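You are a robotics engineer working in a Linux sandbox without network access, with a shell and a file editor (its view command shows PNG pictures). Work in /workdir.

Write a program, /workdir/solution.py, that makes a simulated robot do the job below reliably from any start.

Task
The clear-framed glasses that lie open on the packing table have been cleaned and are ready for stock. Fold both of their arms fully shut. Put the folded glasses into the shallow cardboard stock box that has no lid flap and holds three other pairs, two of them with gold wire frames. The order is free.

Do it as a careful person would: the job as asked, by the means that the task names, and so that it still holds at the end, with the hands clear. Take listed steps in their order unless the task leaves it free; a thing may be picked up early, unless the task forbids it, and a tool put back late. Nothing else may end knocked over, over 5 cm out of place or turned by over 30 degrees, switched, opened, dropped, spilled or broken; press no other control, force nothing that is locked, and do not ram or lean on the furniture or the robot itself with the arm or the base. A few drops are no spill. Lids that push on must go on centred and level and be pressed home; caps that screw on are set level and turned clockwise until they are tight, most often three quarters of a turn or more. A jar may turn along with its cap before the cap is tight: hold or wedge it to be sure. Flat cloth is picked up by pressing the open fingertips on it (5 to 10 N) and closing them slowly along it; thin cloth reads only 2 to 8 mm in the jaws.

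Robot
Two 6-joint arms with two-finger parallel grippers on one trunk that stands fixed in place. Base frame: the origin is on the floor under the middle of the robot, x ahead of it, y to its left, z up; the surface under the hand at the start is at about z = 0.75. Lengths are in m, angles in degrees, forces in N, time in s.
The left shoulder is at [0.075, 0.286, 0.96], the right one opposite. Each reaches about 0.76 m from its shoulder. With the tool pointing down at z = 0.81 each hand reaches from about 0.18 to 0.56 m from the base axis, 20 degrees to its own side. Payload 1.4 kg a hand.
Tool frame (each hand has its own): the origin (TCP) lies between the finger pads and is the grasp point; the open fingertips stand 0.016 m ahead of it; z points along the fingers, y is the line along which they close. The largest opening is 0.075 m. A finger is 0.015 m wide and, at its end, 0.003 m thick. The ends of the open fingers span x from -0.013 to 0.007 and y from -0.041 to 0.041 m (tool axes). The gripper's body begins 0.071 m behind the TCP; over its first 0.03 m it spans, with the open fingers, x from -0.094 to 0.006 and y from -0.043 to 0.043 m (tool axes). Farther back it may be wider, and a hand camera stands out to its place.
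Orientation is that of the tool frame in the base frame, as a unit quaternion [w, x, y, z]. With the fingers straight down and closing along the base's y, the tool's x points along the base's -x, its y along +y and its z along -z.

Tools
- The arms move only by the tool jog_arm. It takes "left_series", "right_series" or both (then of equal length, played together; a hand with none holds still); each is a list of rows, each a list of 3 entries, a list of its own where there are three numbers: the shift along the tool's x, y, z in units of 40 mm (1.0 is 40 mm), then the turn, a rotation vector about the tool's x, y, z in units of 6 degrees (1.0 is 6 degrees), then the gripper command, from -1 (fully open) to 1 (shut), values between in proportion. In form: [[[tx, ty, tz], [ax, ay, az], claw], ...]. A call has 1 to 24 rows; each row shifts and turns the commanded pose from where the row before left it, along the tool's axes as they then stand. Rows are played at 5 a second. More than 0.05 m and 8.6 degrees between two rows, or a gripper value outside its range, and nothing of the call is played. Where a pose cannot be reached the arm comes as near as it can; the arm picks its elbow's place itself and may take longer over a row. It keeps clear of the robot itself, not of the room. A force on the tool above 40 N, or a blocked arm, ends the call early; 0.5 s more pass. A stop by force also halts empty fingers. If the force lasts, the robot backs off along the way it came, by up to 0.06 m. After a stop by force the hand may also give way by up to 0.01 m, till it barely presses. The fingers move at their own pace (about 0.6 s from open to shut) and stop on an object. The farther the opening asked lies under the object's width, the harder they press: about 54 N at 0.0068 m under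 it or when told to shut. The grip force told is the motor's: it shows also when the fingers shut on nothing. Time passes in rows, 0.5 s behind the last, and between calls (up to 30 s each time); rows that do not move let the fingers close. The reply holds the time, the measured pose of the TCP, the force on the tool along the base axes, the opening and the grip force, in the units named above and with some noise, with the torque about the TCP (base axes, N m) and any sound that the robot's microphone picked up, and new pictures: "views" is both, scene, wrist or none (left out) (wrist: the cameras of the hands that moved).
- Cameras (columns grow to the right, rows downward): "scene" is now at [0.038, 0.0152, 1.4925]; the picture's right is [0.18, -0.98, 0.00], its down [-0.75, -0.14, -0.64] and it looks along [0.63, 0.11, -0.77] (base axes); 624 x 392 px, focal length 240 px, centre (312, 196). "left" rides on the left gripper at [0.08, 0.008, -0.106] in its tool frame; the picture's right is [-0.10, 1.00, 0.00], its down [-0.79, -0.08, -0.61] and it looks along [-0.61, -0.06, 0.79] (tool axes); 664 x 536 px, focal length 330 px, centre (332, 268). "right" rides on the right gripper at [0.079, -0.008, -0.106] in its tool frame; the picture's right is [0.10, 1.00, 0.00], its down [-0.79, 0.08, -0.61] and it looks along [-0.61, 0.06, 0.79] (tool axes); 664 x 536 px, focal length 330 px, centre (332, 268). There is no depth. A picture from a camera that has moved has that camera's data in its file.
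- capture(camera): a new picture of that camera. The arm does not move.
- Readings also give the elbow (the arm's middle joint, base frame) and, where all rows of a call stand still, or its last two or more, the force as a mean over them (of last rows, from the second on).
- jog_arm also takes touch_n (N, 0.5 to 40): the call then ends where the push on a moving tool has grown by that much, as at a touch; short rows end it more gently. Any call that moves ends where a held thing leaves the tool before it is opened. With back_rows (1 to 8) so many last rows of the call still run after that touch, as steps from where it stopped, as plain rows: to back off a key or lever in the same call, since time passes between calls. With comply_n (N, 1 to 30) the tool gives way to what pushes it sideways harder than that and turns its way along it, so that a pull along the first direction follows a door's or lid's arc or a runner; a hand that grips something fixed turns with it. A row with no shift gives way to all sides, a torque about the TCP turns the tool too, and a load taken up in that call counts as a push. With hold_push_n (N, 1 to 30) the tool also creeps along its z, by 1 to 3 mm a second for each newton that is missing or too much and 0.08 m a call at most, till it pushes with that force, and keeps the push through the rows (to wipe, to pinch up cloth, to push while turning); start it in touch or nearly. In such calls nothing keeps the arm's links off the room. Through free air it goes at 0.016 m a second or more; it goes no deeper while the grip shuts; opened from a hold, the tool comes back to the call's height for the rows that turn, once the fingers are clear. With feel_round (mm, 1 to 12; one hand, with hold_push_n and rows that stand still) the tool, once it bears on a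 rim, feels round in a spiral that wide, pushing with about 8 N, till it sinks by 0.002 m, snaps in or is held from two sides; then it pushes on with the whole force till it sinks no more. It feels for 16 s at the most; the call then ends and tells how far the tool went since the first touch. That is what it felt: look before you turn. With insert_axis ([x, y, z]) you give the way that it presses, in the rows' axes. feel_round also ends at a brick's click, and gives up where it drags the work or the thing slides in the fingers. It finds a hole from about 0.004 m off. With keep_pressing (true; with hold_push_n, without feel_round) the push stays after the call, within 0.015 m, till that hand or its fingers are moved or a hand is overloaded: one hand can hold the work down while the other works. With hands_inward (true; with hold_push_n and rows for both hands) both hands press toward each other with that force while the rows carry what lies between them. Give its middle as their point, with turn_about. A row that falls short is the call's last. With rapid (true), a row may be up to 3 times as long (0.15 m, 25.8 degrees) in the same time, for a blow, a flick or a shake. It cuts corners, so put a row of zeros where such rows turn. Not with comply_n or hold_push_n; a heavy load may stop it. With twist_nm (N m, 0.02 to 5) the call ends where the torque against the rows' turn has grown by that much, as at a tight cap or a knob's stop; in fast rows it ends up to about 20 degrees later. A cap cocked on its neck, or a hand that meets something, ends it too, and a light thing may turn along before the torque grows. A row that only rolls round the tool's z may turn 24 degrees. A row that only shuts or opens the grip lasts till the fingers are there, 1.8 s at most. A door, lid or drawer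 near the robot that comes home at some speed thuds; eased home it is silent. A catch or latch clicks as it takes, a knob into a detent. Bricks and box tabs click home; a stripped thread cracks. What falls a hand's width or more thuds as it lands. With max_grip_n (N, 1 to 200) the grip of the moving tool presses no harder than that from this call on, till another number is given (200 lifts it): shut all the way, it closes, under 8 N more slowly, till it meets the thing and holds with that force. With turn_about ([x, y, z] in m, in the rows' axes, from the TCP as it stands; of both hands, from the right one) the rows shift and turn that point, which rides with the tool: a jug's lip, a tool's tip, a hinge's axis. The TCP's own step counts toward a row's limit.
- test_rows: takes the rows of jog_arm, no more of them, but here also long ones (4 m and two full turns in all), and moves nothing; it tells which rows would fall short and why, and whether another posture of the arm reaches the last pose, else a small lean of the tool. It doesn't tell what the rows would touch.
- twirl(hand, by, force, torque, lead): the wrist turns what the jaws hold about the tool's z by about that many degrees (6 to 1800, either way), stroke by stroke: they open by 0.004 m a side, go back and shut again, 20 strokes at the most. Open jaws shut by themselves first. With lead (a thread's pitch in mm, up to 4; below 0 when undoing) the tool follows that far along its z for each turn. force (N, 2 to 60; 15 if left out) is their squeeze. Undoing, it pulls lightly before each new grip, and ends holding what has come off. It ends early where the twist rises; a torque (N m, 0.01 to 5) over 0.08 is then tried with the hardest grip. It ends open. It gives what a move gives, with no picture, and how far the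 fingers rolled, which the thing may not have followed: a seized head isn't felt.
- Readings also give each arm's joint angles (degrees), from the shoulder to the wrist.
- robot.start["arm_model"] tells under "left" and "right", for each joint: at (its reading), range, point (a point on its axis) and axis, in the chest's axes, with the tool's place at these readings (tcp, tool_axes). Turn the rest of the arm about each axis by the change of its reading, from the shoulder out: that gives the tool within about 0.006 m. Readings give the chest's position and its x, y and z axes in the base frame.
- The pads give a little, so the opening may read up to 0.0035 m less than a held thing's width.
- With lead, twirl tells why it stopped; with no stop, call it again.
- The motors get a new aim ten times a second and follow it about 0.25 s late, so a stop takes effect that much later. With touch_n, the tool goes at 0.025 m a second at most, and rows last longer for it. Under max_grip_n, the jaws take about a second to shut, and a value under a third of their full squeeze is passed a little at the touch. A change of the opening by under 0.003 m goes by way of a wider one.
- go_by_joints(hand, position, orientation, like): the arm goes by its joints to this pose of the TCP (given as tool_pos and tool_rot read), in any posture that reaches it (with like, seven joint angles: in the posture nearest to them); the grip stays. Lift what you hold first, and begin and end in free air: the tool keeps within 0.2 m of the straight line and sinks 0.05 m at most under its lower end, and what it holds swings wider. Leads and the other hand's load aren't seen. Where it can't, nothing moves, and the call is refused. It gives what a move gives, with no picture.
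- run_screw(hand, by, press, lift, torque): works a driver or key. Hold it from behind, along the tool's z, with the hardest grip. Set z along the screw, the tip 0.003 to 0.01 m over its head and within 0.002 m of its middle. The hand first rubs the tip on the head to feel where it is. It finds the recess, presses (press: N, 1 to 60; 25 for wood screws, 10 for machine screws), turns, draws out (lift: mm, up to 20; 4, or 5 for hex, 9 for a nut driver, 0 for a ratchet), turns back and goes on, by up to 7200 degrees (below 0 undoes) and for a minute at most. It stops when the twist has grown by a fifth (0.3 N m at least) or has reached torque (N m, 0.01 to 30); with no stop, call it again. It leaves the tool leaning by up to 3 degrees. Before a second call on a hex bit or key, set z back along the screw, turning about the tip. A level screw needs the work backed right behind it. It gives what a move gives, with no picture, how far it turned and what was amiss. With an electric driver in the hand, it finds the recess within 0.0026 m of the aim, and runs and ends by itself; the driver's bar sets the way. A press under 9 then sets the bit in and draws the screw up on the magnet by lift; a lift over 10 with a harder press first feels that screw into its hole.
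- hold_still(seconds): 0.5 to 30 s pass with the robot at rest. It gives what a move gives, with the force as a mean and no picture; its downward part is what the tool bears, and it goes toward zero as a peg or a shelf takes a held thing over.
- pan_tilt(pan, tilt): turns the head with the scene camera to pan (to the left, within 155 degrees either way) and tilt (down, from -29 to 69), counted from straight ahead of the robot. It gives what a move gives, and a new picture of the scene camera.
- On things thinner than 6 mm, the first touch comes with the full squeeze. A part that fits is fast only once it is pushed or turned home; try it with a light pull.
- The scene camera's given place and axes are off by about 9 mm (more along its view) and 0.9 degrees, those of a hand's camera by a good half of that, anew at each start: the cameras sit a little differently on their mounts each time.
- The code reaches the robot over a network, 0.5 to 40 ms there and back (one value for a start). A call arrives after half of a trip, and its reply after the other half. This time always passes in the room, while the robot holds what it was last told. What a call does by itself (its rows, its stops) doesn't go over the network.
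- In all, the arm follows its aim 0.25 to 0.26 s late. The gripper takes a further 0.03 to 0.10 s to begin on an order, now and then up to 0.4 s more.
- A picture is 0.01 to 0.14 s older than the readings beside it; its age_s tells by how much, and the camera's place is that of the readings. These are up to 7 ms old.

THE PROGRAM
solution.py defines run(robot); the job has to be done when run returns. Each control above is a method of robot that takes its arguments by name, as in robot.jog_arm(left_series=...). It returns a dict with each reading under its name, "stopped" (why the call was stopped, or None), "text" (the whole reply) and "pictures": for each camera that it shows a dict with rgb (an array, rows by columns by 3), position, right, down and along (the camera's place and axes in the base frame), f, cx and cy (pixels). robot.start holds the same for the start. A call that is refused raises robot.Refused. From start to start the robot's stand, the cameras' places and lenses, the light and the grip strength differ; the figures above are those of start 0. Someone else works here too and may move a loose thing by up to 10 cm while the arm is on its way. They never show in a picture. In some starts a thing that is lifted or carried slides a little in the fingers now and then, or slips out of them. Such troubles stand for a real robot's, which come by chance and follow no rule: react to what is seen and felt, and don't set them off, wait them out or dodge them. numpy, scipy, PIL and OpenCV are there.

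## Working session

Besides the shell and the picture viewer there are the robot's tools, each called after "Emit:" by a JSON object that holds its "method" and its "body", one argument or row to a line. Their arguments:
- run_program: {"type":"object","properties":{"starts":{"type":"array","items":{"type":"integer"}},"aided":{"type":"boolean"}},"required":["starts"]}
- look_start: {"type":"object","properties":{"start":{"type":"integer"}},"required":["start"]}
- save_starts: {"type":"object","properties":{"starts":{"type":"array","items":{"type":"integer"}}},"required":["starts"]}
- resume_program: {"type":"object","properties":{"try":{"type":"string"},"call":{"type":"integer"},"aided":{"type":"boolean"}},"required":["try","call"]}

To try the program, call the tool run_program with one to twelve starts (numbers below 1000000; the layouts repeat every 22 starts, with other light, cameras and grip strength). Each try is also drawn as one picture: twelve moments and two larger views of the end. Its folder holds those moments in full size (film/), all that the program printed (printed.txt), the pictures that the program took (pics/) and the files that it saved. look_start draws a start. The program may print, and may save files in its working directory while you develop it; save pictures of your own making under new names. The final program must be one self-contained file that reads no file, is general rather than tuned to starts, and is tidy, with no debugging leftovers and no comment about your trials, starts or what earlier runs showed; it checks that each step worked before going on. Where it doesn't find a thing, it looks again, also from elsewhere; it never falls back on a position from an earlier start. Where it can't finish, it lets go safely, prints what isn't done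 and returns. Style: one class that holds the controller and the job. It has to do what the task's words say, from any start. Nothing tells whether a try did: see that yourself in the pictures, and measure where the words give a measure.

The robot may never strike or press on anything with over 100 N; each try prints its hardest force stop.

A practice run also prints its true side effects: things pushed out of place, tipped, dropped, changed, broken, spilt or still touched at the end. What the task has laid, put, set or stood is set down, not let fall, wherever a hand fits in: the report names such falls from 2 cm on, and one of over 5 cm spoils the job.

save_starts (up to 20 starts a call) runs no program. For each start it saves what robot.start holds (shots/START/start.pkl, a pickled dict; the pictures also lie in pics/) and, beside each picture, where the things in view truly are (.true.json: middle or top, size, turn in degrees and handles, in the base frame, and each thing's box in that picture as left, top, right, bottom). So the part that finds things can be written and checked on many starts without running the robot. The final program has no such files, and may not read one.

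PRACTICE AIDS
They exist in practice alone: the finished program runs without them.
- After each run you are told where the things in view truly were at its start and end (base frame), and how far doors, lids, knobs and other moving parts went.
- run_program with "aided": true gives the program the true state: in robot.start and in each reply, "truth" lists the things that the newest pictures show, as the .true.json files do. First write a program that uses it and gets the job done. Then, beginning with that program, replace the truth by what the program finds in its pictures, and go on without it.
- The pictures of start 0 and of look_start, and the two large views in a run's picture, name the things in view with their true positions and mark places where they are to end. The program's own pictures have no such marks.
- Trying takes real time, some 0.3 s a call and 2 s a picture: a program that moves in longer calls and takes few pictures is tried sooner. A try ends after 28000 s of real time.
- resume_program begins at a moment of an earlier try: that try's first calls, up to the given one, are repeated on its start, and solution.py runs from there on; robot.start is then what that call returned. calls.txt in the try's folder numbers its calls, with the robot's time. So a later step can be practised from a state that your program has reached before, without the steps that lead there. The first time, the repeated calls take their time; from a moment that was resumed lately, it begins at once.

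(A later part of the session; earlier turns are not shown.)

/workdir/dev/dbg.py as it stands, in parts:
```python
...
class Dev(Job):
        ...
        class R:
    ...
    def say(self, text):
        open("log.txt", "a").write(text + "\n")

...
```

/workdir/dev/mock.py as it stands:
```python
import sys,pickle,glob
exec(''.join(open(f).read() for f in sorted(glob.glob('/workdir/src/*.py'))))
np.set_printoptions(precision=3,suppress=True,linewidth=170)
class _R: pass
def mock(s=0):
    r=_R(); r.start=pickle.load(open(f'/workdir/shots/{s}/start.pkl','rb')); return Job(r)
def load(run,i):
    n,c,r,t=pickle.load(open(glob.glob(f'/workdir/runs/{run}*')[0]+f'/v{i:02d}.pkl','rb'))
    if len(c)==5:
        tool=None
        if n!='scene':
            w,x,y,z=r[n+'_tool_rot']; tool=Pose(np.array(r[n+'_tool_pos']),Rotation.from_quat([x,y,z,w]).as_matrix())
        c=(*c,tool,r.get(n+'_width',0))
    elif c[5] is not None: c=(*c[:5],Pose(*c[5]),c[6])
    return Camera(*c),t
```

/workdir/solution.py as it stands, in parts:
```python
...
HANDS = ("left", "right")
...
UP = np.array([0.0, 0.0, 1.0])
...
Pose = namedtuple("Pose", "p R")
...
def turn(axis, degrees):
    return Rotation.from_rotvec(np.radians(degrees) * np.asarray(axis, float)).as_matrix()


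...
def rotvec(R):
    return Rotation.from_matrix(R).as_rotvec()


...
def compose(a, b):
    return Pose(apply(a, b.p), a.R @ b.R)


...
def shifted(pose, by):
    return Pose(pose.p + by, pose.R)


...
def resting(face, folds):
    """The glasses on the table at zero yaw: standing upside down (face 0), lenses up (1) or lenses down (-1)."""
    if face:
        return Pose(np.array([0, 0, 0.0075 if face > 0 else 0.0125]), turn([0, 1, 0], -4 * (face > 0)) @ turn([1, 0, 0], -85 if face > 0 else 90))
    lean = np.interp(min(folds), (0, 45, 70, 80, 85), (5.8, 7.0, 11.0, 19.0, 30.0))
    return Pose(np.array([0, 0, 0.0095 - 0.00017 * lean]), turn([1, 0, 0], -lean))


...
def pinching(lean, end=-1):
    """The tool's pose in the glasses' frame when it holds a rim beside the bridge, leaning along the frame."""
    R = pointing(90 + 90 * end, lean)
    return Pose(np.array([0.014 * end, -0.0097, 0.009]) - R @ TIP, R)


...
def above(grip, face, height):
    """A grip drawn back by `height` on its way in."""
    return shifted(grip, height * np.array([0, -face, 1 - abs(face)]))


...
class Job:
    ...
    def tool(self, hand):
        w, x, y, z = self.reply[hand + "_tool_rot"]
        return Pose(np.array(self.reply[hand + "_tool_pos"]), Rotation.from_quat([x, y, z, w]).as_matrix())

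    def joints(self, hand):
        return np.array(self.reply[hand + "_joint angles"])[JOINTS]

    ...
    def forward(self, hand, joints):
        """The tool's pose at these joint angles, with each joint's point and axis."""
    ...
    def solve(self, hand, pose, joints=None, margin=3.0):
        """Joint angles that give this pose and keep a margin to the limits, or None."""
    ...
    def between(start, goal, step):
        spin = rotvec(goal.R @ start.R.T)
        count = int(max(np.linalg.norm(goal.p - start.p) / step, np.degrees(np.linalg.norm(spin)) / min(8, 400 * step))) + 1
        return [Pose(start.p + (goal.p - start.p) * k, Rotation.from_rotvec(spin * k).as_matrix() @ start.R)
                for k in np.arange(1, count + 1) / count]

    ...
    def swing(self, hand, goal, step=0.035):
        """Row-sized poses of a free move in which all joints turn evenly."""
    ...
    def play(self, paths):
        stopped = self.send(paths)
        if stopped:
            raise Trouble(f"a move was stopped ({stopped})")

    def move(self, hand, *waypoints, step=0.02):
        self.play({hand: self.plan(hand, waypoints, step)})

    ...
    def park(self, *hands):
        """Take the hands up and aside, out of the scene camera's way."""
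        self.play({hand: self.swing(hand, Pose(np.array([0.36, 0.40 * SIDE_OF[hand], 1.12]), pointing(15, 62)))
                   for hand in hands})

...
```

Emit:
{"method": "run_program", "body": {
  "starts": [1,5],
  "aided": true
}}

```text
start 1: the program ran to its end; ended at 36 s after 30 calls; force stops 0; side effects: none; picture: runs/017_start1/film.png
truly, at the start (base frame, m): right temple arm middle [0.559, 0.003, 0.758], turned to 0.5 degrees (shut 88.0, open 0.0); left temple arm middle [0.477, -0.093, 0.757], turned to 4.0 degrees (shut 85.0, open 0.0); clear glasses middle [0.568, -0.089, 0.773], turned -130.0 degrees; left stock box top [0.694, 0.156, 0.753], turned -135.0 degrees; clear plastic bag middle [0.477, -0.458, 0.753], its own corners [[0.426, -0.358, 0.755], [0.368, -0.429, 0.751], [0.531, -0.562, 0.751], [0.589, -0.491, 0.755]], 100% lying open
truly, at the end (base frame, m): right temple arm middle [0.559, 0.003, 0.758], turned to 0.5 degrees (shut 88.0, open 0.0); left temple arm middle [0.477, -0.093, 0.757], turned to 4.0 degrees (shut 85.0, open 0.0); clear glasses middle [0.568, -0.089, 0.773], turned -130.0 degrees; left stock box top [0.694, 0.156, 0.753], turned -135.0 degrees; corner tab middle [0.783, -0.052, 0.804], turned to 0.0 degrees (shut 0.0, open 90.0); corner tab middle [0.785, -0.051, 0.807], turned to 5.0 degrees (shut 0.0, open 90.0); box near end wall middle [0.82, -0.022, 0.803], turned to 0.0 degrees (shut 0.0, open 90.0); box near end wall middle [0.822, -0.021, 0.806], turned to 3.0 degrees (shut 0.0, open 90.0); cutting mat middle [0.668, -0.335, 0.751], turned -135.0 degrees; box front wall middle [0.843, -0.129, 0.804], turned to 0.0 degrees (shut 0.0, open 90.0); box front wall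 middle [0.844, -0.128, 0.806], turned to -0.0 degrees (shut 0.0, open 90.0); brown oval glasses middle [0.735, 0.115, 0.766], turned -135.0 degrees; left temple arm middle [0.738, 0.106, 0.755], turned to 85.0 degrees (shut 85.0, open 0.0); right temple arm middle [0.745, 0.113, 0.761], turned to 87.6 degrees (shut 88.0, open 0.0); left stock box middle [0.694, 0.156, 0.779], turned -135.0 degrees; gold pilot sunglasses middle [0.686, 0.165, 0.766], turned -137.0 degrees
truly, parts that move: right temple arm turns from 88 (shut) to 0 (open) degrees: 0.5 at the start, 0.5 to 0.5 on the way, 0.5 at the end; left temple arm turns from 85 (shut) to 0 (open) degrees: 4 at the start, 4 to 4 on the way, 4 at the end; right temple arm turns from 88 (shut) to 0 (open) degrees: 0.5 at the start, 0.5 to 0.5 on the way, 0.5 at the end; left temple arm turns from 85 (shut) to 0 (open) degrees: 4 at the start, 4 to 4 on the way, 4 at the end; corner tab turns from 0 (shut) to 90 (open) degrees: 0 at the start, 0 to 0 on the way, 0 at the end; corner tab turns from 0 (shut) to 90 (open) degrees: 5 at the start, 5 to 5 on the way, 5 at the end; box near end wall turns from 0 (shut) to 90 (open) degrees: 0 at the start, 0 to 0 on the way, 0 at the end; box near end wall turns from 0 (shut) to 90 (open) degrees: 3 at the start, 3 to 3 on the way, 3 at the end
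(j.tool(h).p-j.aim[h].p)).round(1)} qc{q.round(1)} e{(j.joints(h)-q).round(1)} F{j.reply[h+'_force']}")
                                                                                                                                 ^^^^^^^
AttributeError: 'NoneType' object has no attribute 'round'

start 5: the program ran to its end; ended at 36 s after 30 calls; force stops 0; side effects: none; picture: runs/017_start5/film.png
truly, at the start (base frame, m): right temple arm middle [0.559, 0.003, 0.758], turned to 0.5 degrees (shut 88.0, open 0.0); left temple arm middle [0.477, -0.093, 0.757], turned to 4.0 degrees (shut 85.0, open 0.0); clear glasses middle [0.568, -0.089, 0.773], turned -129.0 degrees; left stock box top [0.694, 0.156, 0.753], turned -135.0 degrees; gold wire glasses middle [0.636, 0.214, 0.766], turned -133.0 degrees; left temple arm middle [0.64, 0.204, 0.755], turned to 85.0 degrees (shut 85.0, open 0.0); right temple arm middle [0.647, 0.212, 0.761], turned to 87.6 degrees (shut 88.0, open 0.0); clear plastic bag middle [0.477, -0.458, 0.753], its own corners [[0.426, -0.358, 0.755], [0.369, -0.429, 0.751], [0.532, -0.562, 0.751], [0.589, -0.491, 0.755]], 100% lying open
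truly, at the end (base frame, m): right temple arm middle [0.559, 0.003, 0.758], turned to 0.5 degrees (shut 88.0, open 0.0); left temple arm middle [0.477, -0.093, 0.757], turned to 4.0 degrees (shut 85.0, open 0.0); clear glasses middle [0.568, -0.089, 0.773], turned -129.0 degrees; left stock box top [0.694, 0.156, 0.753], turned -135.0 degrees; cutting mat middle [0.668, -0.335, 0.751], turned -135.0 degrees; box near end wall middle [0.822, -0.021, 0.806], turned to 3.0 degrees (shut 0.0, open 90.0); box front wall middle [0.843, -0.129, 0.804], turned to 0.0 degrees (shut 0.0, open 90.0); box front wall middle [0.844, -0.128, 0.806], turned to -0.0 degrees (shut 0.0, open 90.0); brown oval glasses middle [0.735, 0.115, 0.766], turned -135.0 degrees; left temple arm middle [0.738, 0.106, 0.755], turned to 85.0 degrees (shut 85.0, open 0.0); right temple arm middle [0.745, 0.113, 0.761], turned to 87.6 degrees (shut 88.0, open 0.0); left stock box middle [0.694, 0.156, 0.779], turned -135.0 degrees; gold pilot sunglasses middle [0.686, 0.165, 0.766], turned -137.0 degrees; corner tab middle [0.86, 0.006, 0.805], turned to 0.0 degrees (shut 0.0, open 90.0); top box blank middle [0.881, -0.1, 0.805], turned -143.0 degrees; black lens cloth middle [0.62, -0.411, 0.754], its own corners [[0.607, -0.321, 0.752], [0.628, -0.398, 0.753], [0.624, -0.494, 0.769], [0.629, -0.417, 0.753]], 73% lying open
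truly, parts that move: right temple arm turns from 88 (shut) to 0 (open) degrees: 0.5 at the start, 0.5 to 0.5 on the way, 0.5 at the end; left temple arm turns from 85 (shut) to 0 (open) degrees: 4 at the start, 4 to 4 on the way, 4 at the end; left temple arm turns from 85 (shut) to 0 (open) degrees: 85 at the start, 85 to 85 on the way, 85 at the end; right temple arm turns from 88 (shut) to 0 (open) degrees: 87.6 at the start, 87.6 to 87.6 on the way, 87.6 at the end; right temple arm turns from 88 (shut) to 0 (open) degrees: 0.5 at the start, 0.5 to 0.5 on the way, 0.5 at the end; left temple arm turns from 85 (shut) to 0 (open) degrees: 4 at the start, 4 to 4 on the way, 4 at the end; corner tab turns from 0 (shut) to 90 (open) degrees: 0 at the start, 0 to 0 on the way, 0 at the end; corner tab turns from 0 (shut) to 90 (open) degrees: 5 at the start, 0 to 5 on the way, 0 at the end
(j.tool(h).p-j.aim[h].p)).round(1)} qc{q.round(1)} e{(j.joints(h)-q).round(1)} F{j.reply[h+'_force']}")
                                                                                                                                 ^^^^^^^
AttributeError: 'NoneType' object has no attribute 'round'
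```

```bash
cd /workdir && cat runs/017_start1/log.txt | cut -c1-200; echo;  cat runs/017_start5/log.txt | cut -c1-200
```

```text
swing          t  8.9 aim[-0. -0. -0.] d[2.2 0.5 5.3] qc[ 23.8  64.7  32.4  67.   88.5 -26.7] e[-0.1 -0.3 -0.7  0.1 -0.2 -0.2] F[-0.5, -0.5, 1.2]
hold           t 11.5 aim[-0. -0. -0.] d[1.9 0.9 5.1] qc[ 23.8  64.7  32.4  67.   88.5 -26.7] e[-0.1 -0.3 -0.7  0.1 -0.3 -0.2] F[-1.6, -1.3, 0.6]
[0, 0, 0]/1    t 12.2 aim[-0. -0. -0.] d[1.9 0.9 5.1] qc[ 23.8  64.7  32.4  67.   88.5 -26.7] e[-0.1 -0.3 -0.7  0.1 -0.3 -0.2] F[-2.7, -1.4, 0.7]
[0, 0, -3]/1   t 12.9 aim[-0. -0. -3.] d[1.8 0.9 6.1] qc[ 23.8  64.5  33.4  66.1  88.5 -26.7] e[-0.  -0.  -1.3  0.6 -0.3 -0.2] F[-5.0, -2.9, 0.0]
[0, 0, -3]/1   t 13.7 aim[-0. -0. -6.] d[1.1 0.5 2.7] qc[ 23.8  64.3  34.4  65.3  88.5 -26.7] e[-0.   0.2 -1.   0.5 -0.3 -0.2] F[2.9, 0.9, 1.9]
[0, 0, -3]/1   t 14.4 aim[-0. -0. -9.] d[-0.6 -0.2 -2.8] qc[ 23.8  64.1  35.4  64.4  88.5 -26.7] e[-0.   0.5 -0.2  0.2 -0.3 -0.2] F[6.4, 1.6, 0.1]
[0, 0, -3]/1   t 15.2 aim[ -0.  -0. -12.] d[-0.4 -0.3 -4.1] qc[ 23.8  64.   36.4  63.6  88.5 -26.7] e[-0.1  0.5 -0.1 -0.1 -0.3 -0.2] F[2.1, 0.3, 0.8]
[0, 0, -3]/1   t 15.9 aim[ -0.  -0. -15.] d[-0.7 -0.7 -4.1] qc[ 23.8  63.9  37.2  62.9  88.5 -26.7] e[-0.1  0.6 -0.2  0.1 -0.3 -0.2] F[6.1, 2.2, 0.2]
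[0, 0, 3]/1    t 16.6 aim[ -0.  -0. -12.] d[-0.8 -0.5 -6.9] qc[ 23.8  64.   36.5  63.5  88.5 -26.7] e[-0.1  0.5  0.5 -0.5 -0.3 -0.2] F[5.1, 2.2, -0.3]
[0, 0, 3]/1    t 17.5 aim[-0. -0. -9.] d[-1.6 -0.4 -7.3] qc[ 23.8  64.   35.6  64.3  88.5 -26.7] e[-0.   0.5  0.8 -0.6 -0.2 -0.2] F[-8.7, -4.3, -2.1]
[0, 0, 3]/1    t 18.2 aim[-0. -0. -6.] d[ 0.3 -0.1 -3. ] qc[ 23.8  64.2  34.6  65.1  88.5 -26.7] e[-0.1  0.2  0.4 -0.4 -0.3 -0.2] F[-4.4, -1.3, -1.4]
[0, 0, 3]/1    t 19.0 aim[-0. -0. -3.] d[-0.9 -0.9 -5.2] qc[ 23.8  64.3  33.7  65.9  88.5 -26.7] e[-0.1  0.1  1.1 -0.7 -0.3 -0.2] F[0.8, 0.9, -1.1]
[0, 0, 3]/1    t 19.7 aim[-0. -0. -0.] d[1.3 0.2 0.8] qc[ 23.8  64.6  32.5  66.9  88.5 -26.7] e[-0.1 -0.3  0.5 -0.7 -0.3 -0.2] F[-1.1, -0.3, -0.4]
[0, 0, -10]/1  t 20.5 aim[ -0.  -0. -10.] d[-1.7 -1.2 -5.6] qc[ 23.8  64.   35.9  64.1  88.5 -26.7] e[-0.1  0.4  0.4 -0.2 -0.3 -0.2] F[10.4, 4.6, 0.2]
[0, 0, -10]/1  t 21.2 aim[ -0.  -0. -20.] d[-1.3 -1.1 -6.1] qc[ 23.8  63.8  38.6  61.6  88.5 -26.7] e[-0.1  0.5  0.3 -0.3 -0.2 -0.2] F[12.4, 5.7, 0.3]
[0, 0, -10]/1  t 21.9 aim[ -0.  -0. -30.] d[-3.  -0.8 -6. ] qc[ 23.8  63.8  41.   59.3  88.5 -26.7] e[-0.   0.2  0.8 -0.4 -0.2 -0.1] F[8.4, 3.4, -0.8]
[0, 0, 10]/1   t 22.7 aim[ -0.  -0. -20.] d[ -4.2  -1.2 -10.3] qc[ 23.8  63.7  38.9  61.4  88.5 -26.7] e[-0.   0.1  1.9 -1.1 -0.2 -0.1] F[-3.9, -1.9, -3.0]
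[0, 0, 10]/1   t 23.4 aim[ -0.  -0. -10.] d[-0.3  0.4 -3.5] qc[ 23.8  64.   36.   64.   88.5 -26.7] e[-0.  -0.3  1.3 -1.1 -0.2 -0.1] F[-3.5, -2.3, -1.2]
[0, 0, 10]/1   t 24.2 aim[-0. -0. -0.] d[-0.9 -0.1 -2. ] qc[ 23.8  64.4  32.9  66.6  88.5 -26.7] e[-0.  -0.8  2.  -1.3 -0.2 -0.2] F[1.4, 1.1, -1.0]
[0, 0, -30]/1  t 24.9 aim[ -0.  -0. -30.] d[-1.8 -0.7 -4.2] qc[ 23.8  63.8  41.   59.2  88.5 -26.7] e[-0.  -0.1  1.  -0.5 -0.2 -0.1] F[13.0, 5.0, -0.9]
[0, 0, 30]/1   t 25.6 aim[-0. -0. -0.] d[-0.2  0.6 -2.2] qc[ 23.8  64.4  33.   66.6  88.5 -26.7] e[-0.  -0.9  2.2 -1.7 -0.2 -0.1] F[-1.1, -1.0, -0.7]
[0, 0, -30]/3  t 26.8 aim[ -0.  -0. -30.] d[ 1.  -0.4  1.6] qc[ 23.8  63.8  40.9  59.3  88.5 -26.7] e[-0.1 -0.1 -0.2 -0.  -0.2 -0.1] F[10.7, 4.5, 0.8]
[0, 0, 30]/3   t 27.9 aim[-0. -0. -0.] d[1.3 0.5 3.5] qc[ 23.8  64.5  32.8  66.7  88.5 -26.7] e[-0.1 -1.   1.2 -1.  -0.2 -0.1] F[-6.5, -3.0, -0.9]
[0, 0, -30]/10 t 30.5 aim[ -0.  -0. -30.] d[-0.4 -0.3 -2. ] qc[ 23.8  63.8  40.9  59.3  88.5 -26.7] e[-0.1  0.1  0.3 -0.3 -0.2 -0.1] F[6.8, 3.1, 0.7]
[0, 0, 30]/10  t 33.0 aim[-0. -0. -0.] d[-0.5  0.6  0. ] qc[ 23.8  64.5  32.8  66.7  88.5 -26.7] e[-0.  -0.8  1.5 -1.  -0.2 -0.1] F[-13.7, -5.8, -2.8]
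[2, 1, 0]/1    t 33.8 aim[ 2.  1. -0.] d[1.  0.8 4.6] qc[ 23.8  66.   29.8  68.2  88.5 -26.7] e[-0.  -1.2  1.4 -1.1 -0.2 -0.1] F[-13.2, -4.9, -1.7]
[2, 1, 0]/1    t 34.5 aim[ 4.  2. -0.] d[1.4 0.5 4.3] qc[ 23.8  68.   25.9  70.1  88.5 -26.7] e[-0.  -1.1  1.2 -1.  -0.2 -0.1] F[-6.7, -3.9, -0.3]
[2, 1, 0]/1    t 35.2 aim[ 6.  3. -0.] d[1.8 0.3 4.5] qc[ 23.9  70.9  20.   73.   88.5 -26.7] e[-0.1 -0.8  0.6 -0.6 -0.2 -0.1] F[-6.1, -2.4, -0.1]
Traceback (most recent call last):
  File "solution.py", line 858, in run
    try: go(j)
         ~~^^^
  File "solution.py", line 881, in go
    for _ in range(4): go_([2,1,0],1)
                       ~~~^^^^^^^^^^^
  File "solution.py", line 873, in go_
    a = j.aim[h]; j.send({h: [shifted(a, np.array(d) * 1e-3 * (k + 1) / rows) for k in range(rows)]}); rep(f"{d}/{rows}")
                                                                                                       ~~~^^^^^^^^^^^^^^^
  File "solution.py", line 869, in rep
    j.say(f"{tag:14s} t{j.reply['t']:5.1f} aim{(1e3*(j.aim[h].p-base.p)).round(0)} d{(1e3*(j.tool(h).p-j.aim[h].p)).round(1)} qc{q.round(1)} e{(j.joints(h)-q).round(1)} F{j.reply[h+'_force']}")
                                                                                                                                 ^^^^^^^
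AttributeError: 'NoneType' object has no attribute 'round'


swing          t  9.1 aim[-0. -0. -0.] d[0.7 0.5 3.9] qc[ 23.8  64.5  32.7  66.8  88.5 -26.8] e[ 0.  -0.5  0.1 -0.1 -0.2 -0.1] F[-7.3, -3.9, -0.4]
hold           t 11.7 aim[-0. -0. -0.] d[0.6 0.4 3.9] qc[ 23.8  64.5  32.6  66.8  88.5 -26.8] e[ 0.  -0.4  0.1 -0.1 -0.2 -0.1] F[-3.0, -1.5, -0.7]
[0, 0, 0]/1    t 12.4 aim[-0. -0. -0.] d[0.6 0.4 3.9] qc[ 23.8  64.5  32.6  66.8  88.5 -26.8] e[ 0.  -0.4  0.1 -0.1 -0.2 -0.1] F[-4.3, -2.0, -0.5]
[0, 0, -3]/1   t 13.1 aim[-0. -0. -3.] d[0.4 0.2 3.9] qc[ 23.8  64.4  33.6  66.   88.5 -26.8] e[ 0.  -0.2 -0.5  0.4 -0.2 -0.1] F[3.3, 1.4, 1.1]
[0, 0, -3]/1   t 13.9 aim[-0. -0. -6.] d[-2.  -1.9 -4.9] qc[ 23.8  64.2  34.7  65.1  88.5 -26.8] e[-0.1  0.3  0.4  0.1 -0.2 -0.1] F[13.1, 5.5, 0.2]
[0, 0, -3]/1   t 14.6 aim[-0. -0. -9.] d[-2.2 -1.  -6.3] qc[ 23.8  64.   35.7  64.3  88.5 -26.8] e[ 0.   0.6  0.2  0.  -0.2 -0.1] F[7.9, 2.0, 0.4]
[0, 0, -3]/1   t 15.3 aim[ -0.  -0. -12.] d[-2.5 -0.5 -7.4] qc[ 23.8  63.9  36.5  63.5  88.5 -26.8] e[ 0.   0.8  0.1  0.2 -0.2 -0.1] F[-0.8, -0.7, -0.7]
[0, 0, -3]/1   t 16.1 aim[ -0.  -0. -15.] d[-2.7 -1.4 -8.4] qc[ 23.8  63.8  37.4  62.7  88.5 -26.8] e[ 0.   0.8  0.3 -0.  -0.2 -0.1] F[8.6, 3.6, 0.6]
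[0, 0, 3]/1    t 16.8 aim[ -0.  -0. -12.] d[-3.  -0.7 -9.6] qc[ 23.8  63.9  36.7  63.4  88.5 -26.8] e[ 0.   0.6  0.9 -0.4 -0.2 -0.1] F[3.2, 1.4, -2.4]
[0, 0, 3]/1    t 17.6 aim[-0. -0. -9.] d[-1.8 -0.8 -7.2] qc[ 23.8  64.   35.8  64.2  88.5 -26.8] e[ 0.   0.4  0.7 -0.5 -0.2 -0.1] F[-5.9, -2.8, -2.5]
[0, 0, 3]/1    t 18.4 aim[-0. -0. -6.] d[-0.8  0.1 -2.5] qc[ 23.8  64.2  34.8  65.   88.5 -26.8] e[ 0.   0.   0.4 -0.3 -0.2 -0.1] F[-12.1, -5.2, -1.1]
[0, 0, 3]/1    t 19.1 aim[-0. -0. -3.] d[-0.8  0.3 -0.9] qc[ 23.8  64.3  33.8  65.9  88.5 -26.8] e[ 0.  -0.2  0.7 -0.5 -0.2 -0.1] F[-5.1, -2.7, -0.8]
[0, 0, 3]/1    t 19.8 aim[-0. -0. -0.] d[1.8 1.1 4.2] qc[ 23.8  64.5  32.7  66.8  88.5 -26.8] e[ 0.  -0.5  0.2 -0.5 -0.2 -0.1] F[-6.7, -3.3, -0.5]
[0, 0, -10]/1  t 20.6 aim[ -0.  -0. -10.] d[-1.9 -0.6 -4.2] qc[ 23.8  64.   35.9  64.   88.5 -26.8] e[ 0.   0.5 -0.1  0.4 -0.2 -0.1] F[5.4, 2.1, 0.6]
[0, 0, -10]/1  t 21.3 aim[ -0.  -0. -20.] d[ -3.5  -2.3 -10.1] qc[ 23.8  63.7  38.8  61.5  88.5 -26.8] e[-0.1  0.8  0.6 -0.1 -0.2 -0.1] F[12.3, 4.9, -0.9]
[0, 0, -10]/1  t 22.1 aim[ -0.  -0. -30.] d[-1.7 -1.1 -5.3] qc[ 23.8  63.8  41.   59.3  88.5 -26.8] e[-0.1  0.7 -0.3  0.3 -0.2 -0.1] F[10.8, 4.0, -1.1]
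[0, 0, 10]/1   t 22.8 aim[ -0.  -0. -20.] d[-2.4 -1.3 -8. ] qc[ 23.8  63.7  38.8  61.4  88.5 -26.8] e[-0.1  0.5  0.8 -0.3 -0.2 -0.1] F[7.6, 2.7, -2.4]
[0, 0, 10]/1   t 23.5 aim[ -0.  -0. -10.] d[ 0.1  0.2 -1.1] qc[ 23.8  64.   36.   64.   88.5 -26.8] e[ 0.  -0.1  0.4 -0.4 -0.2 -0.1] F[-5.1, -2.7, -0.9]
[0, 0, 10]/1   t 24.2 aim[-0. -0. -0.] d[2.1 1.1 6.9] qc[ 23.8  64.5  32.8  66.7  88.5 -26.8] e[ 0.  -0.9  0.2 -0.4 -0.2 -0. ] F[-11.2, -5.5, -1.6]
[0, 0, -30]/1  t 25.0 aim[ -0.  -0. -30.] d[1.1 0.4 1.6] qc[ 23.8  63.8  40.8  59.3  88.5 -26.8] e[-0.1  0.8 -1.8  1.2 -0.2 -0. ] F[5.7, 2.5, 1.8]
[0, 0, 30]/1   t 25.7 aim[-0. -0. -0.] d[2.7 0.7 5.7] qc[ 23.8  64.6  32.5  66.9  88.5 -26.8] e[-0.1 -0.3 -0.7  0.  -0.2 -0.1] F[-12.0, -5.5, -2.0]
[0, 0, -30]/3  t 26.9 aim[ -0.  -0. -30.] d[ -2.8  -1.7 -10.4] qc[ 23.8  63.8  41.   59.2  88.5 -26.8] e[-0.1  1.3 -0.3  0.4 -0.2 -0. ] F[8.2, 3.2, -0.2]
[0, 0, 30]/3   t 28.0 aim[-0. -0. -0.] d[0.4 0.2 1.8] qc[ 23.8  64.4  32.9  66.6  88.5 -26.8] e[ 0.  -0.7  1.1 -0.8 -0.2 -0.1] F[-5.3, -2.3, -0.8]
[0, 0, -30]/10 t 30.5 aim[ -0.  -0. -30.] d[-3.3 -0.9 -6. ] qc[ 23.8  63.7  41.1  59.2  88.5 -26.8] e[ 0.   0.3  0.7 -0.2 -0.2 -0. ] F[6.3, 2.4, 0.6]
[0, 0, 30]/10  t 33.1 aim[-0. -0. -0.] d[0.2 0.6 4.1] qc[ 23.8  64.4  32.8  66.7  88.5 -26.8] e[ 0.  -0.9  1.  -0.6 -0.2 -0. ] F[-6.8, -4.2, -0.9]
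[2, 1, 0]/1    t 33.9 aim[ 2.  1. -0.] d[ 0.8 -0.1  5. ] qc[ 23.8  66.   29.9  68.1  88.5 -26.7] e[ 0.  -1.2  1.2 -0.8 -0.2 -0.1] F[-13.8, -5.8, -2.1]
[2, 1, 0]/1    t 34.6 aim[ 4.  2. -0.] d[-0.7 -0.4  1.7] qc[ 23.8  67.8  26.2  69.9  88.5 -26.7] e[-0.  -0.9  1.5 -0.7 -0.2 -0.1] F[-10.8, -5.5, -2.8]
[2, 1, 0]/1    t 35.4 aim[ 6.  3. -0.] d[ 1.1 -0.1  6.3] qc[ 23.8  70.8  20.2  72.9  88.5 -26.7] e[-0.1 -1.5  1.8 -1.  -0.2 -0.2] F[-7.9, -4.6, -0.8]
Traceback (most recent call last):
  File "solution.py", line 858, in run
    try: go(j)
         ~~^^^
  File "solution.py", line 881, in go
    for _ in range(4): go_([2,1,0],1)
                       ~~~^^^^^^^^^^^
  File "solution.py", line 873, in go_
    a = j.aim[h]; j.send({h: [shifted(a, np.array(d) * 1e-3 * (k + 1) / rows) for k in range(rows)]}); rep(f"{d}/{rows}")
                                                                                                       ~~~^^^^^^^^^^^^^^^
  File "solution.py", line 869, in rep
    j.say(f"{tag:14s} t{j.reply['t']:5.1f} aim{(1e3*(j.aim[h].p-base.p)).round(0)} d{(1e3*(j.tool(h).p-j.aim[h].p)).round(1)} qc{q.round(1)} e{(j.joints(h)-q).round(1)} F{j.reply[h+'_force']}")
                                                                                                                                 ^^^^^^^
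AttributeError: 'NoneType' object has no attribute 'round'
```

```bash
cd /workdir
cat > dev/e10.py <<'E'

def guide2(self, hand, goal, full, w, step=0.01, tolerance=0.0015):
    now = self.tool(hand)
    last = now if full else Pose(now.p, self.aim[hand].R)
    path = self.between(last, goal, step)
    for first in range(0, len(path), 3):
        lead = self.aim[hand].p - self.tool(hand).p
        spin = self.aim[hand].R @ self.tool(hand).R.T if full else np.eye(3)
        self.move(hand, *[Pose(p.p + lead, spin @ p.R) for p in path[first:first + 3]])
    errs = []
    for count in range(9):
        now = self.tool(hand)
        errs.append(1e3 * np.linalg.norm(goal.p - now.p))
        if errs[-1] < 1e3 * tolerance or count == 8: break
        if w is None:
            self.move(hand, shifted(goal, self.aim[hand].p - now.p)); continue
        _, points, axes = self.forward(hand, self.joints(hand))
        slope = np.vstack([np.cross(axes, now.p - points).T, axes.T])
        W = np.array([1, 1, 1, w, w, w])
        miss = np.r_[goal.p - now.p, rotvec(goal.R @ now.R.T)] * W
        A = slope * W[:, None]
        change = slope @ np.linalg.solve(A.T @ A + 0.03 ** 2 * np.eye(6), A.T @ miss)
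        self.move(hand, Pose(self.aim[hand].p + change[:3], Rotation.from_rotvec(change[3:]).as_matrix() @ self.aim[hand].R))
    return errs, np.degrees(np.linalg.norm(rotvec(goal.R @ now.R.T)))

def go(j):
    j.park(*HANDS)
    h = "right"
    for lean in (15, 28):
        G = Pose(np.array([0.5697, -0.084, 0.80]), turn(UP, 50) @ resting(0, np.zeros(2)).R)
        G.p[:2] -= 0.004
        for full, w in ((False, None), (False, 0.03), (True, 0.03), (True, 0.1)):
            j.play({h: j.swing(h, compose(G, above(pinching(lean), 0, 0.09)))})
            j.say(f"lean {lean} full {full} w {w} q{j.joints(h)}")
            for height, d in ((0.055, [-4, 3, 0]), (0.022, [-2, 1, 0]), (0.004, [-1, 2, 0]), (0, [-1, 1, 0]), (0.014, [-1, 1, 0]), (0.014, [-21, 11, 0])):
                try:
                    e, r = guide2(j, h, shifted(compose(G, above(pinching(lean), 0, height)), 1e-3 * np.array(d)), full, w)
                    j.say("    " + " ".join(f"{x:.1f}" for x in e) + f"  rot {r:.1f}")
                except Trouble as t: j.say("    " + str(t))
E
cat src/*.py dev/dbg.py dev/e10.py > solution.py
```

```text
(no output)
```

Emit:
{"method": "run_program", "body": {
  "starts": [1,17],
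  "aided": true
}}

```text
start 1: the program ran to its end; ended at 4 s after 1 calls; force stops 0; side effects: none; picture: runs/018_start1/film.png
truly, at the start (base frame, m): right temple arm middle [0.559, 0.003, 0.758], turned to 0.5 degrees (shut 88.0, open 0.0); left temple arm middle [0.477, -0.093, 0.757], turned to 4.0 degrees (shut 85.0, open 0.0); clear glasses middle [0.568, -0.089, 0.773], turned -130.0 degrees; left stock box top [0.694, 0.156, 0.753], turned -135.0 degrees; clear plastic bag middle [0.477, -0.458, 0.753], its own corners [[0.426, -0.358, 0.755], [0.368, -0.429, 0.751], [0.531, -0.562, 0.751], [0.589, -0.491, 0.755]], 100% lying open
truly, at the end (base frame, m): right temple arm middle [0.559, 0.003, 0.758], turned to 0.5 degrees (shut 88.0, open 0.0); left temple arm middle [0.477, -0.093, 0.757], turned to 4.0 degrees (shut 85.0, open 0.0); clear glasses middle [0.568, -0.089, 0.773], turned -130.0 degrees; left stock box top [0.694, 0.156, 0.753], turned -135.0 degrees; clear plastic bag middle [0.458, -0.479, 0.758], its own corners [[0.398, -0.385, 0.759], [0.348, -0.462, 0.762], [0.523, -0.576, 0.753], [0.573, -0.5, 0.759]], 100% lying open; clear plastic bag middle [0.461, -0.48, 0.755], its own corners [[0.386, -0.397, 0.754], [0.351, -0.481, 0.764], [0.54, -0.566, 0.753], [0.578, -0.482, 0.759]], 100% lying open; clear plastic bag middle [0.477, -0.458, 0.753], its own corners [[0.426, -0.358, 0.755], [0.368, -0.429, 0.751], [0.531, -0.562, 0.751], [0.589, -0.491, 0.755]], 100% lying open; clear plastic bag middle [0.483, -0.508, 0.761], its own corners [[0.399, -0.434, 0.761], [0.372, -0.521, 0.765], [0.571, -0.584, 0.761], [0.599, -0.497, 0.762]], 100% lying open; black mailer pile middle [0.364, -0.569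, 0.758], turned -142.0 degrees; black mailer bag middle [0.323, -0.61, 0.77], its own corners [[0.292, -0.441, 0.77], [0.174, -0.525, 0.771], [0.359, -0.786, 0.77], [0.477, -0.702, 0.771]], 100% lying open; black mailer bag middle [0.321, -0.607, 0.767], its own corners [[0.282, -0.44, 0.767], [0.168, -0.529, 0.767], [0.365, -0.781, 0.767], [0.479, -0.692, 0.768]], 100% lying open; black lens cloth middle [0.62, -0.411, 0.754], its own corners [[0.607, -0.321, 0.752], [0.628, -0.398, 0.753], [0.624, -0.494, 0.769], [0.628, -0.417, 0.753]], 73% lying open
truly, parts that move: right temple arm turns from 88 (shut) to 0 (open) degrees: 0.5 at the start, 0.5 to 0.5 on the way, 0.5 at the end; left temple arm turns from 85 (shut) to 0 (open) degrees: 4 at the start, 4 to 4 on the way, 4 at the end
ompose(G, above(pinching(lean), 0, 0.09)))})
               ~~~~~~~^^^^^^^^^^^^^^^^^^^^^^^^^^^^^^^^^^^^^^^^^^^^^^^
  File "solution.py", line 472, in swing
    raise Trouble(f"the {hand} hand cannot reach {np.round(goal.p, 3)}")
<run_path>.Trouble: the right hand cannot reach [ 0.553 -0.1    0.915]

start 17: the program ran to its end; ended at 4 s after 1 calls; force stops 0; side effects: none; picture: runs/018_start17/film.png
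truly, at the start (base frame, m): right temple arm middle [0.559, 0.003, 0.758], turned to 0.5 degrees (shut 88.0, open 0.0); left temple arm middle [0.477, -0.093, 0.757], turned to 4.0 degrees (shut 85.0, open 0.0); clear glasses middle [0.568, -0.089, 0.773], turned -130.0 degrees
truly, at the end (base frame, m): right temple arm middle [0.559, 0.003, 0.758], turned to 0.5 degrees (shut 88.0, open 0.0); left temple arm middle [0.477, -0.093, 0.757], turned to 4.0 degrees (shut 85.0, open 0.0); clear glasses middle [0.568, -0.089, 0.773], turned -130.0 degrees; left stock box top [0.694, 0.156, 0.753], turned -135.0 degrees; clear plastic bag middle [0.458, -0.479, 0.758], its own corners [[0.398, -0.385, 0.759], [0.348, -0.462, 0.762], [0.523, -0.576, 0.753], [0.573, -0.5, 0.759]], 100% lying open; clear plastic bag middle [0.461, -0.48, 0.755], its own corners [[0.386, -0.397, 0.754], [0.351, -0.481, 0.764], [0.54, -0.566, 0.753], [0.578, -0.482, 0.759]], 100% lying open; clear plastic bag middle [0.477, -0.458, 0.753], its own corners [[0.426, -0.358, 0.755], [0.368, -0.429, 0.751], [0.531, -0.562, 0.751], [0.589, -0.491, 0.755]], 100% lying open; clear plastic bag middle [0.483, -0.508, 0.761], its own corners [[0.399, -0.434, 0.761], [0.372, -0.521, 0.765], [0.571, -0.584, 0.761], [0.599, -0.497, 0.762]], 100% lying open; black mailer pile middle [0.364, -0.569, 0.758], turned -142.0 degrees; black mailer bag middle [0.323, -0.61, 0.77], its own corners [[0.292, -0.441, 0.77], [0.174, -0.525, 0.771], [0.359, -0.786, 0.77], [0.477, -0.702, 0.771]], 100% lying open; black mailer bag middle [0.321, -0.607, 0.767], its own corners [[0.282, -0.44, 0.767], [0.168, -0.529, 0.767], [0.365, -0.781, 0.767], [0.479, -0.692, 0.768]], 100% lying open
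truly, parts that move: right temple arm turns from 88 (shut) to 0 (open) degrees: 0.5 at the start, 0.5 to 0.5 on the way, 0.5 at the end; left temple arm turns from 85 (shut) to 0 (open) degrees: 4 at the start, 4 to 4 on the way, 4 at the end
ompose(G, above(pinching(lean), 0, 0.09)))})
               ~~~~~~~^^^^^^^^^^^^^^^^^^^^^^^^^^^^^^^^^^^^^^^^^^^^^^^
  File "solution.py", line 472, in swing
    raise Trouble(f"the {hand} hand cannot reach {np.round(goal.p, 3)}")
<run_path>.Trouble: the right hand cannot reach [ 0.553 -0.1    0.915]
```

```bash
cd /workdir && paste <(cut -c1-62 runs/018_start1/log.txt | awk '{printf "%-64s\n",$0}') <(cut -c1-62 runs/018_start17/log.txt)
```

```text
Traceback (most recent call last):                              	Traceback (most recent call last):
  File "solution.py", line 858, in run                          	  File "solution.py", line 858, in run
    try: go(j)                                                  	    try: go(j)
  File "solution.py", line 892, in go                           	  File "solution.py", line 892, in go
    j.play({h: j.swing(h, compose(G, above(pinching(lean), 0,   	    j.play({h: j.swing(h, compose(G, above(pinching(lean), 0, 
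  File "solution.py", line 472, in swing                        	  File "solution.py", line 472, in swing
    raise Trouble(f"the {hand} hand cannot reach {np.round(goa  	    raise Trouble(f"the {hand} hand cannot reach {np.round(goa
<run_path>.Trouble: the right hand cannot reach [ 0.553 -0.1    	<run_path>.Trouble: the right hand cannot reach [ 0.553 -0.1  
                                                                	
```

```bash
cd /workdir && sed -i 's/-0.084, 0.80\]/-0.084, 0.765]/; s/0, 0.09)))})/0, 0.08)))})/' dev/e10.py && cat src/*.py dev/dbg.py dev/e10.py > solution.py && python3 - <<'E'
exec(open('/workdir/dev/mock.py').read())
j=mock(1)
G = Pose(np.array([0.5657, -0.088, 0.765]), turn(UP, 50) @ resting(0, np.zeros(2)).R)
for l in (15,22,28,35): print(l,[j.solve('right',compose(G,above(pinching(l),0,h))) for h in (0.08,0)])
q=j.joints('right'); print(j.forward('right',q)[0].p-j.tool('right').p)
import pickle
for i in (4,9,14,25,32):
    n,c,r,t=pickle.load(open(f'runs/014_start0/v{i:02d}.pkl','rb')); j=mock(0); j.reply=r
    print([ (1e3*(j.forward(h,j.joints(h))[0].p-j.tool(h).p)).round(1) for h in HANDS])
E
```

```text
15 [array([ 23.644,  61.851,  35.573,  66.559,  88.432, -26.9  ]), array([ 22.857,  64.513,  48.546,  50.957,  88.215, -27.656])]
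22 [array([ 22.471,  50.672,  57.49 ,  49.662,  84.837, -27.644]), array([ 21.662,  56.374,  65.337,  36.203,  84.532, -28.397])]
28 [array([ 21.382,  44.508,  69.963,  38.142,  81.577, -28.007]), array([ 20.553,  51.399,  76.411,  24.895,  81.196, -28.751])]
35 [array([ 20.027,  39.086,  81.824,  25.639,  77.597, -28.061]), array([ 19.177,  47.32 ,  86.896,  12.476,  77.129, -28.786])]
[ 0. -0.  0.]
[array([-0.4,  0.4, -0.3]), array([-0.1,  0. ,  0.1])]
[array([ 0. , -0.2, -0.1]), array([ 0.1, -0.3,  0.2])]
[array([-0. ,  0.1,  0.3]), array([-0.1, -0.1,  0. ])]
[array([-0. , -0.2,  0.5]), array([-0.1,  0.1, -0.3])]
[array([-0.1,  0.2,  0. ]), array([0.2, 0.4, 0.2])]
```

Emit:
{"method": "run_program", "body": {
  "starts": [1,17],
  "aided": true
}}

```text
start 1: the program ran to its end; ended at 207 s after 241 calls; force stops 0; side effects: none; picture: runs/019_start1/film.png
truly, at the start (base frame, m): right temple arm middle [0.559, 0.003, 0.758], turned to 0.5 degrees (shut 88.0, open 0.0); left temple arm middle [0.477, -0.093, 0.757], turned to 4.0 degrees (shut 85.0, open 0.0); clear glasses middle [0.568, -0.089, 0.773], turned -130.0 degrees; left stock box top [0.694, 0.156, 0.753], turned -135.0 degrees; clear plastic bag middle [0.477, -0.458, 0.753], its own corners [[0.426, -0.358, 0.755], [0.368, -0.429, 0.751], [0.531, -0.562, 0.751], [0.589, -0.491, 0.755]], 100% lying open
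truly, at the end (base frame, m): right temple arm middle [0.559, 0.003, 0.758], turned to 0.5 degrees (shut 88.0, open 0.0); left temple arm middle [0.477, -0.093, 0.757], turned to 4.0 degrees (shut 85.0, open 0.0); clear glasses middle [0.568, -0.089, 0.773], turned -130.0 degrees; left stock box top [0.694, 0.156, 0.753], turned -135.0 degrees; corner tab middle [0.783, -0.052, 0.804], turned to 0.0 degrees (shut 0.0, open 90.0); corner tab middle [0.785, -0.051, 0.807], turned to 5.0 degrees (shut 0.0, open 90.0); cutting mat middle [0.668, -0.335, 0.751], turned -135.0 degrees; left temple arm middle [0.738, 0.106, 0.755], turned to 85.0 degrees (shut 85.0, open 0.0); box near end wall middle [0.82, -0.022, 0.803], turned to 0.0 degrees (shut 0.0, open 90.0); brown oval glasses middle [0.735, 0.115, 0.766], turned -135.0 degrees; box near end wall middle [0.822, -0.021, 0.806], turned to 3.0 degrees (shut 0.0, open 90.0); right temple arm middle [0.745, 0.113, 0.761], turned to 87.6 degrees (shut 88.0, open 0.0); left stock box middle [0.694, 0.156, 0.779], turned -135.0 degrees; gold pilot sunglasses middle [0.686, 0.165, 0.766], turned -137.0 degrees; box front wall middle [0.843, -0.129, 0.804], turned to 0.0 degrees (shut 0.0, open 90.0); box front wall middle [0.844, -0.128, 0.806], turned to -0.0 degrees (shut 0.0, open 90.0)
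truly, parts that move: right temple arm turns from 88 (shut) to 0 (open) degrees: 0.5 at the start, 0.5 to 0.5 on the way, 0.5 at the end; left temple arm turns from 85 (shut) to 0 (open) degrees: 4 at the start, 4 to 4 on the way, 4 at the end; right temple arm turns from 88 (shut) to 0 (open) degrees: 0.5 at the start, 0.5 to 0.5 on the way, 0.5 at the end; left temple arm turns from 85 (shut) to 0 (open) degrees: 4 at the start, 4 to 4 on the way, 4 at the end; corner tab turns from 0 (shut) to 90 (open) degrees: 0 at the start, 0 to 0 on the way, 0 at the end; corner tab turns from 0 (shut) to 90 (open) degrees: 5 at the start, 5 to 5 on the way, 5 at the end; box near end wall turns from 0 (shut) to 90 (open) degrees: 0 at the start, 0 to 0 on the way, 0 at the end; box near end wall turns from 0 (shut) to 90 (open) degrees: 3 at the start, 3 to 3 on the way, 3 at the end

start 17: the program ran to its end; ended at 170 s after 201 calls; force stops 0; side effects: none; picture: runs/019_start17/film.png
truly, at the start (base frame, m): right temple arm middle [0.559, 0.003, 0.758], turned to 0.5 degrees (shut 88.0, open 0.0); left temple arm middle [0.477, -0.093, 0.757], turned to 4.0 degrees (shut 85.0, open 0.0); clear glasses middle [0.568, -0.089, 0.773], turned -130.0 degrees
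truly, at the end (base frame, m): right temple arm middle [0.559, 0.003, 0.758], turned to 0.5 degrees (shut 88.0, open 0.0); left temple arm middle [0.477, -0.093, 0.757], turned to 4.0 degrees (shut 85.0, open 0.0); clear glasses middle [0.568, -0.089, 0.773], turned -130.0 degrees; left stock box top [0.694, 0.156, 0.753], turned -135.0 degrees; corner tab middle [0.785, -0.051, 0.807], turned to 5.0 degrees (shut 0.0, open 90.0); cutting mat middle [0.668, -0.335, 0.751], turned -135.0 degrees; brown oval glasses middle [0.735, 0.115, 0.766], turned -135.0 degrees; box near end wall middle [0.822, -0.021, 0.806], turned to 3.0 degrees (shut 0.0, open 90.0); left stock box middle [0.694, 0.156, 0.779], turned -135.0 degrees; gold pilot sunglasses middle [0.686, 0.165, 0.766], turned -137.0 degrees; box front wall middle [0.843, -0.129, 0.804], turned to 0.0 degrees (shut 0.0, open 90.0); box front wall middle [0.844, -0.128, 0.806], turned to -0.0 degrees (shut 0.0, open 90.0); left temple arm middle [0.64, 0.204, 0.755], turned to 85.0 degrees (shut 85.0, open 0.0); gold wire glasses middle [0.636, 0.214, 0.766], turned -133.0 degrees; right temple arm middle [0.647, 0.212, 0.761], turned to 87.6 degrees (shut 88.0, open 0.0); black lens cloth middle [0.62, -0.411, 0.754], its own corners [[0.607, -0.321, 0.752], [0.628, -0.398, 0.753], [0.624, -0.494, 0.769], [0.628, -0.417, 0.753]], 73% lying open
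truly, parts that move: right temple arm turns from 88 (shut) to 0 (open) degrees: 0.5 at the start, 0.5 to 0.5 on the way, 0.5 at the end; left temple arm turns from 85 (shut) to 0 (open) degrees: 4 at the start, 4 to 4 on the way, 4 at the end; left temple arm turns from 85 (shut) to 0 (open) degrees: 4 at the start, 4 to 4 on the way, 4 at the end; corner tab turns from 0 (shut) to 90 (open) degrees: 0 at the start, 0 to 0 on the way, 0 at the end; corner tab turns from 0 (shut) to 90 (open) degrees: 5 at the start, 0 to 5 on the way, 5 at the end; box near end wall turns from 0 (shut) to 90 (open) degrees: 0 at the start, 0 to 0 on the way, 0 at the end; box near end wall turns from 0 (shut) to 90 (open) degrees: 3 at the start, 3 to 3 on the way, 3 at the end; box front wall turns from 0 (shut) to 90 (open) degrees: 0 at the start, 0 to 0 on the way, 0 at the end
```

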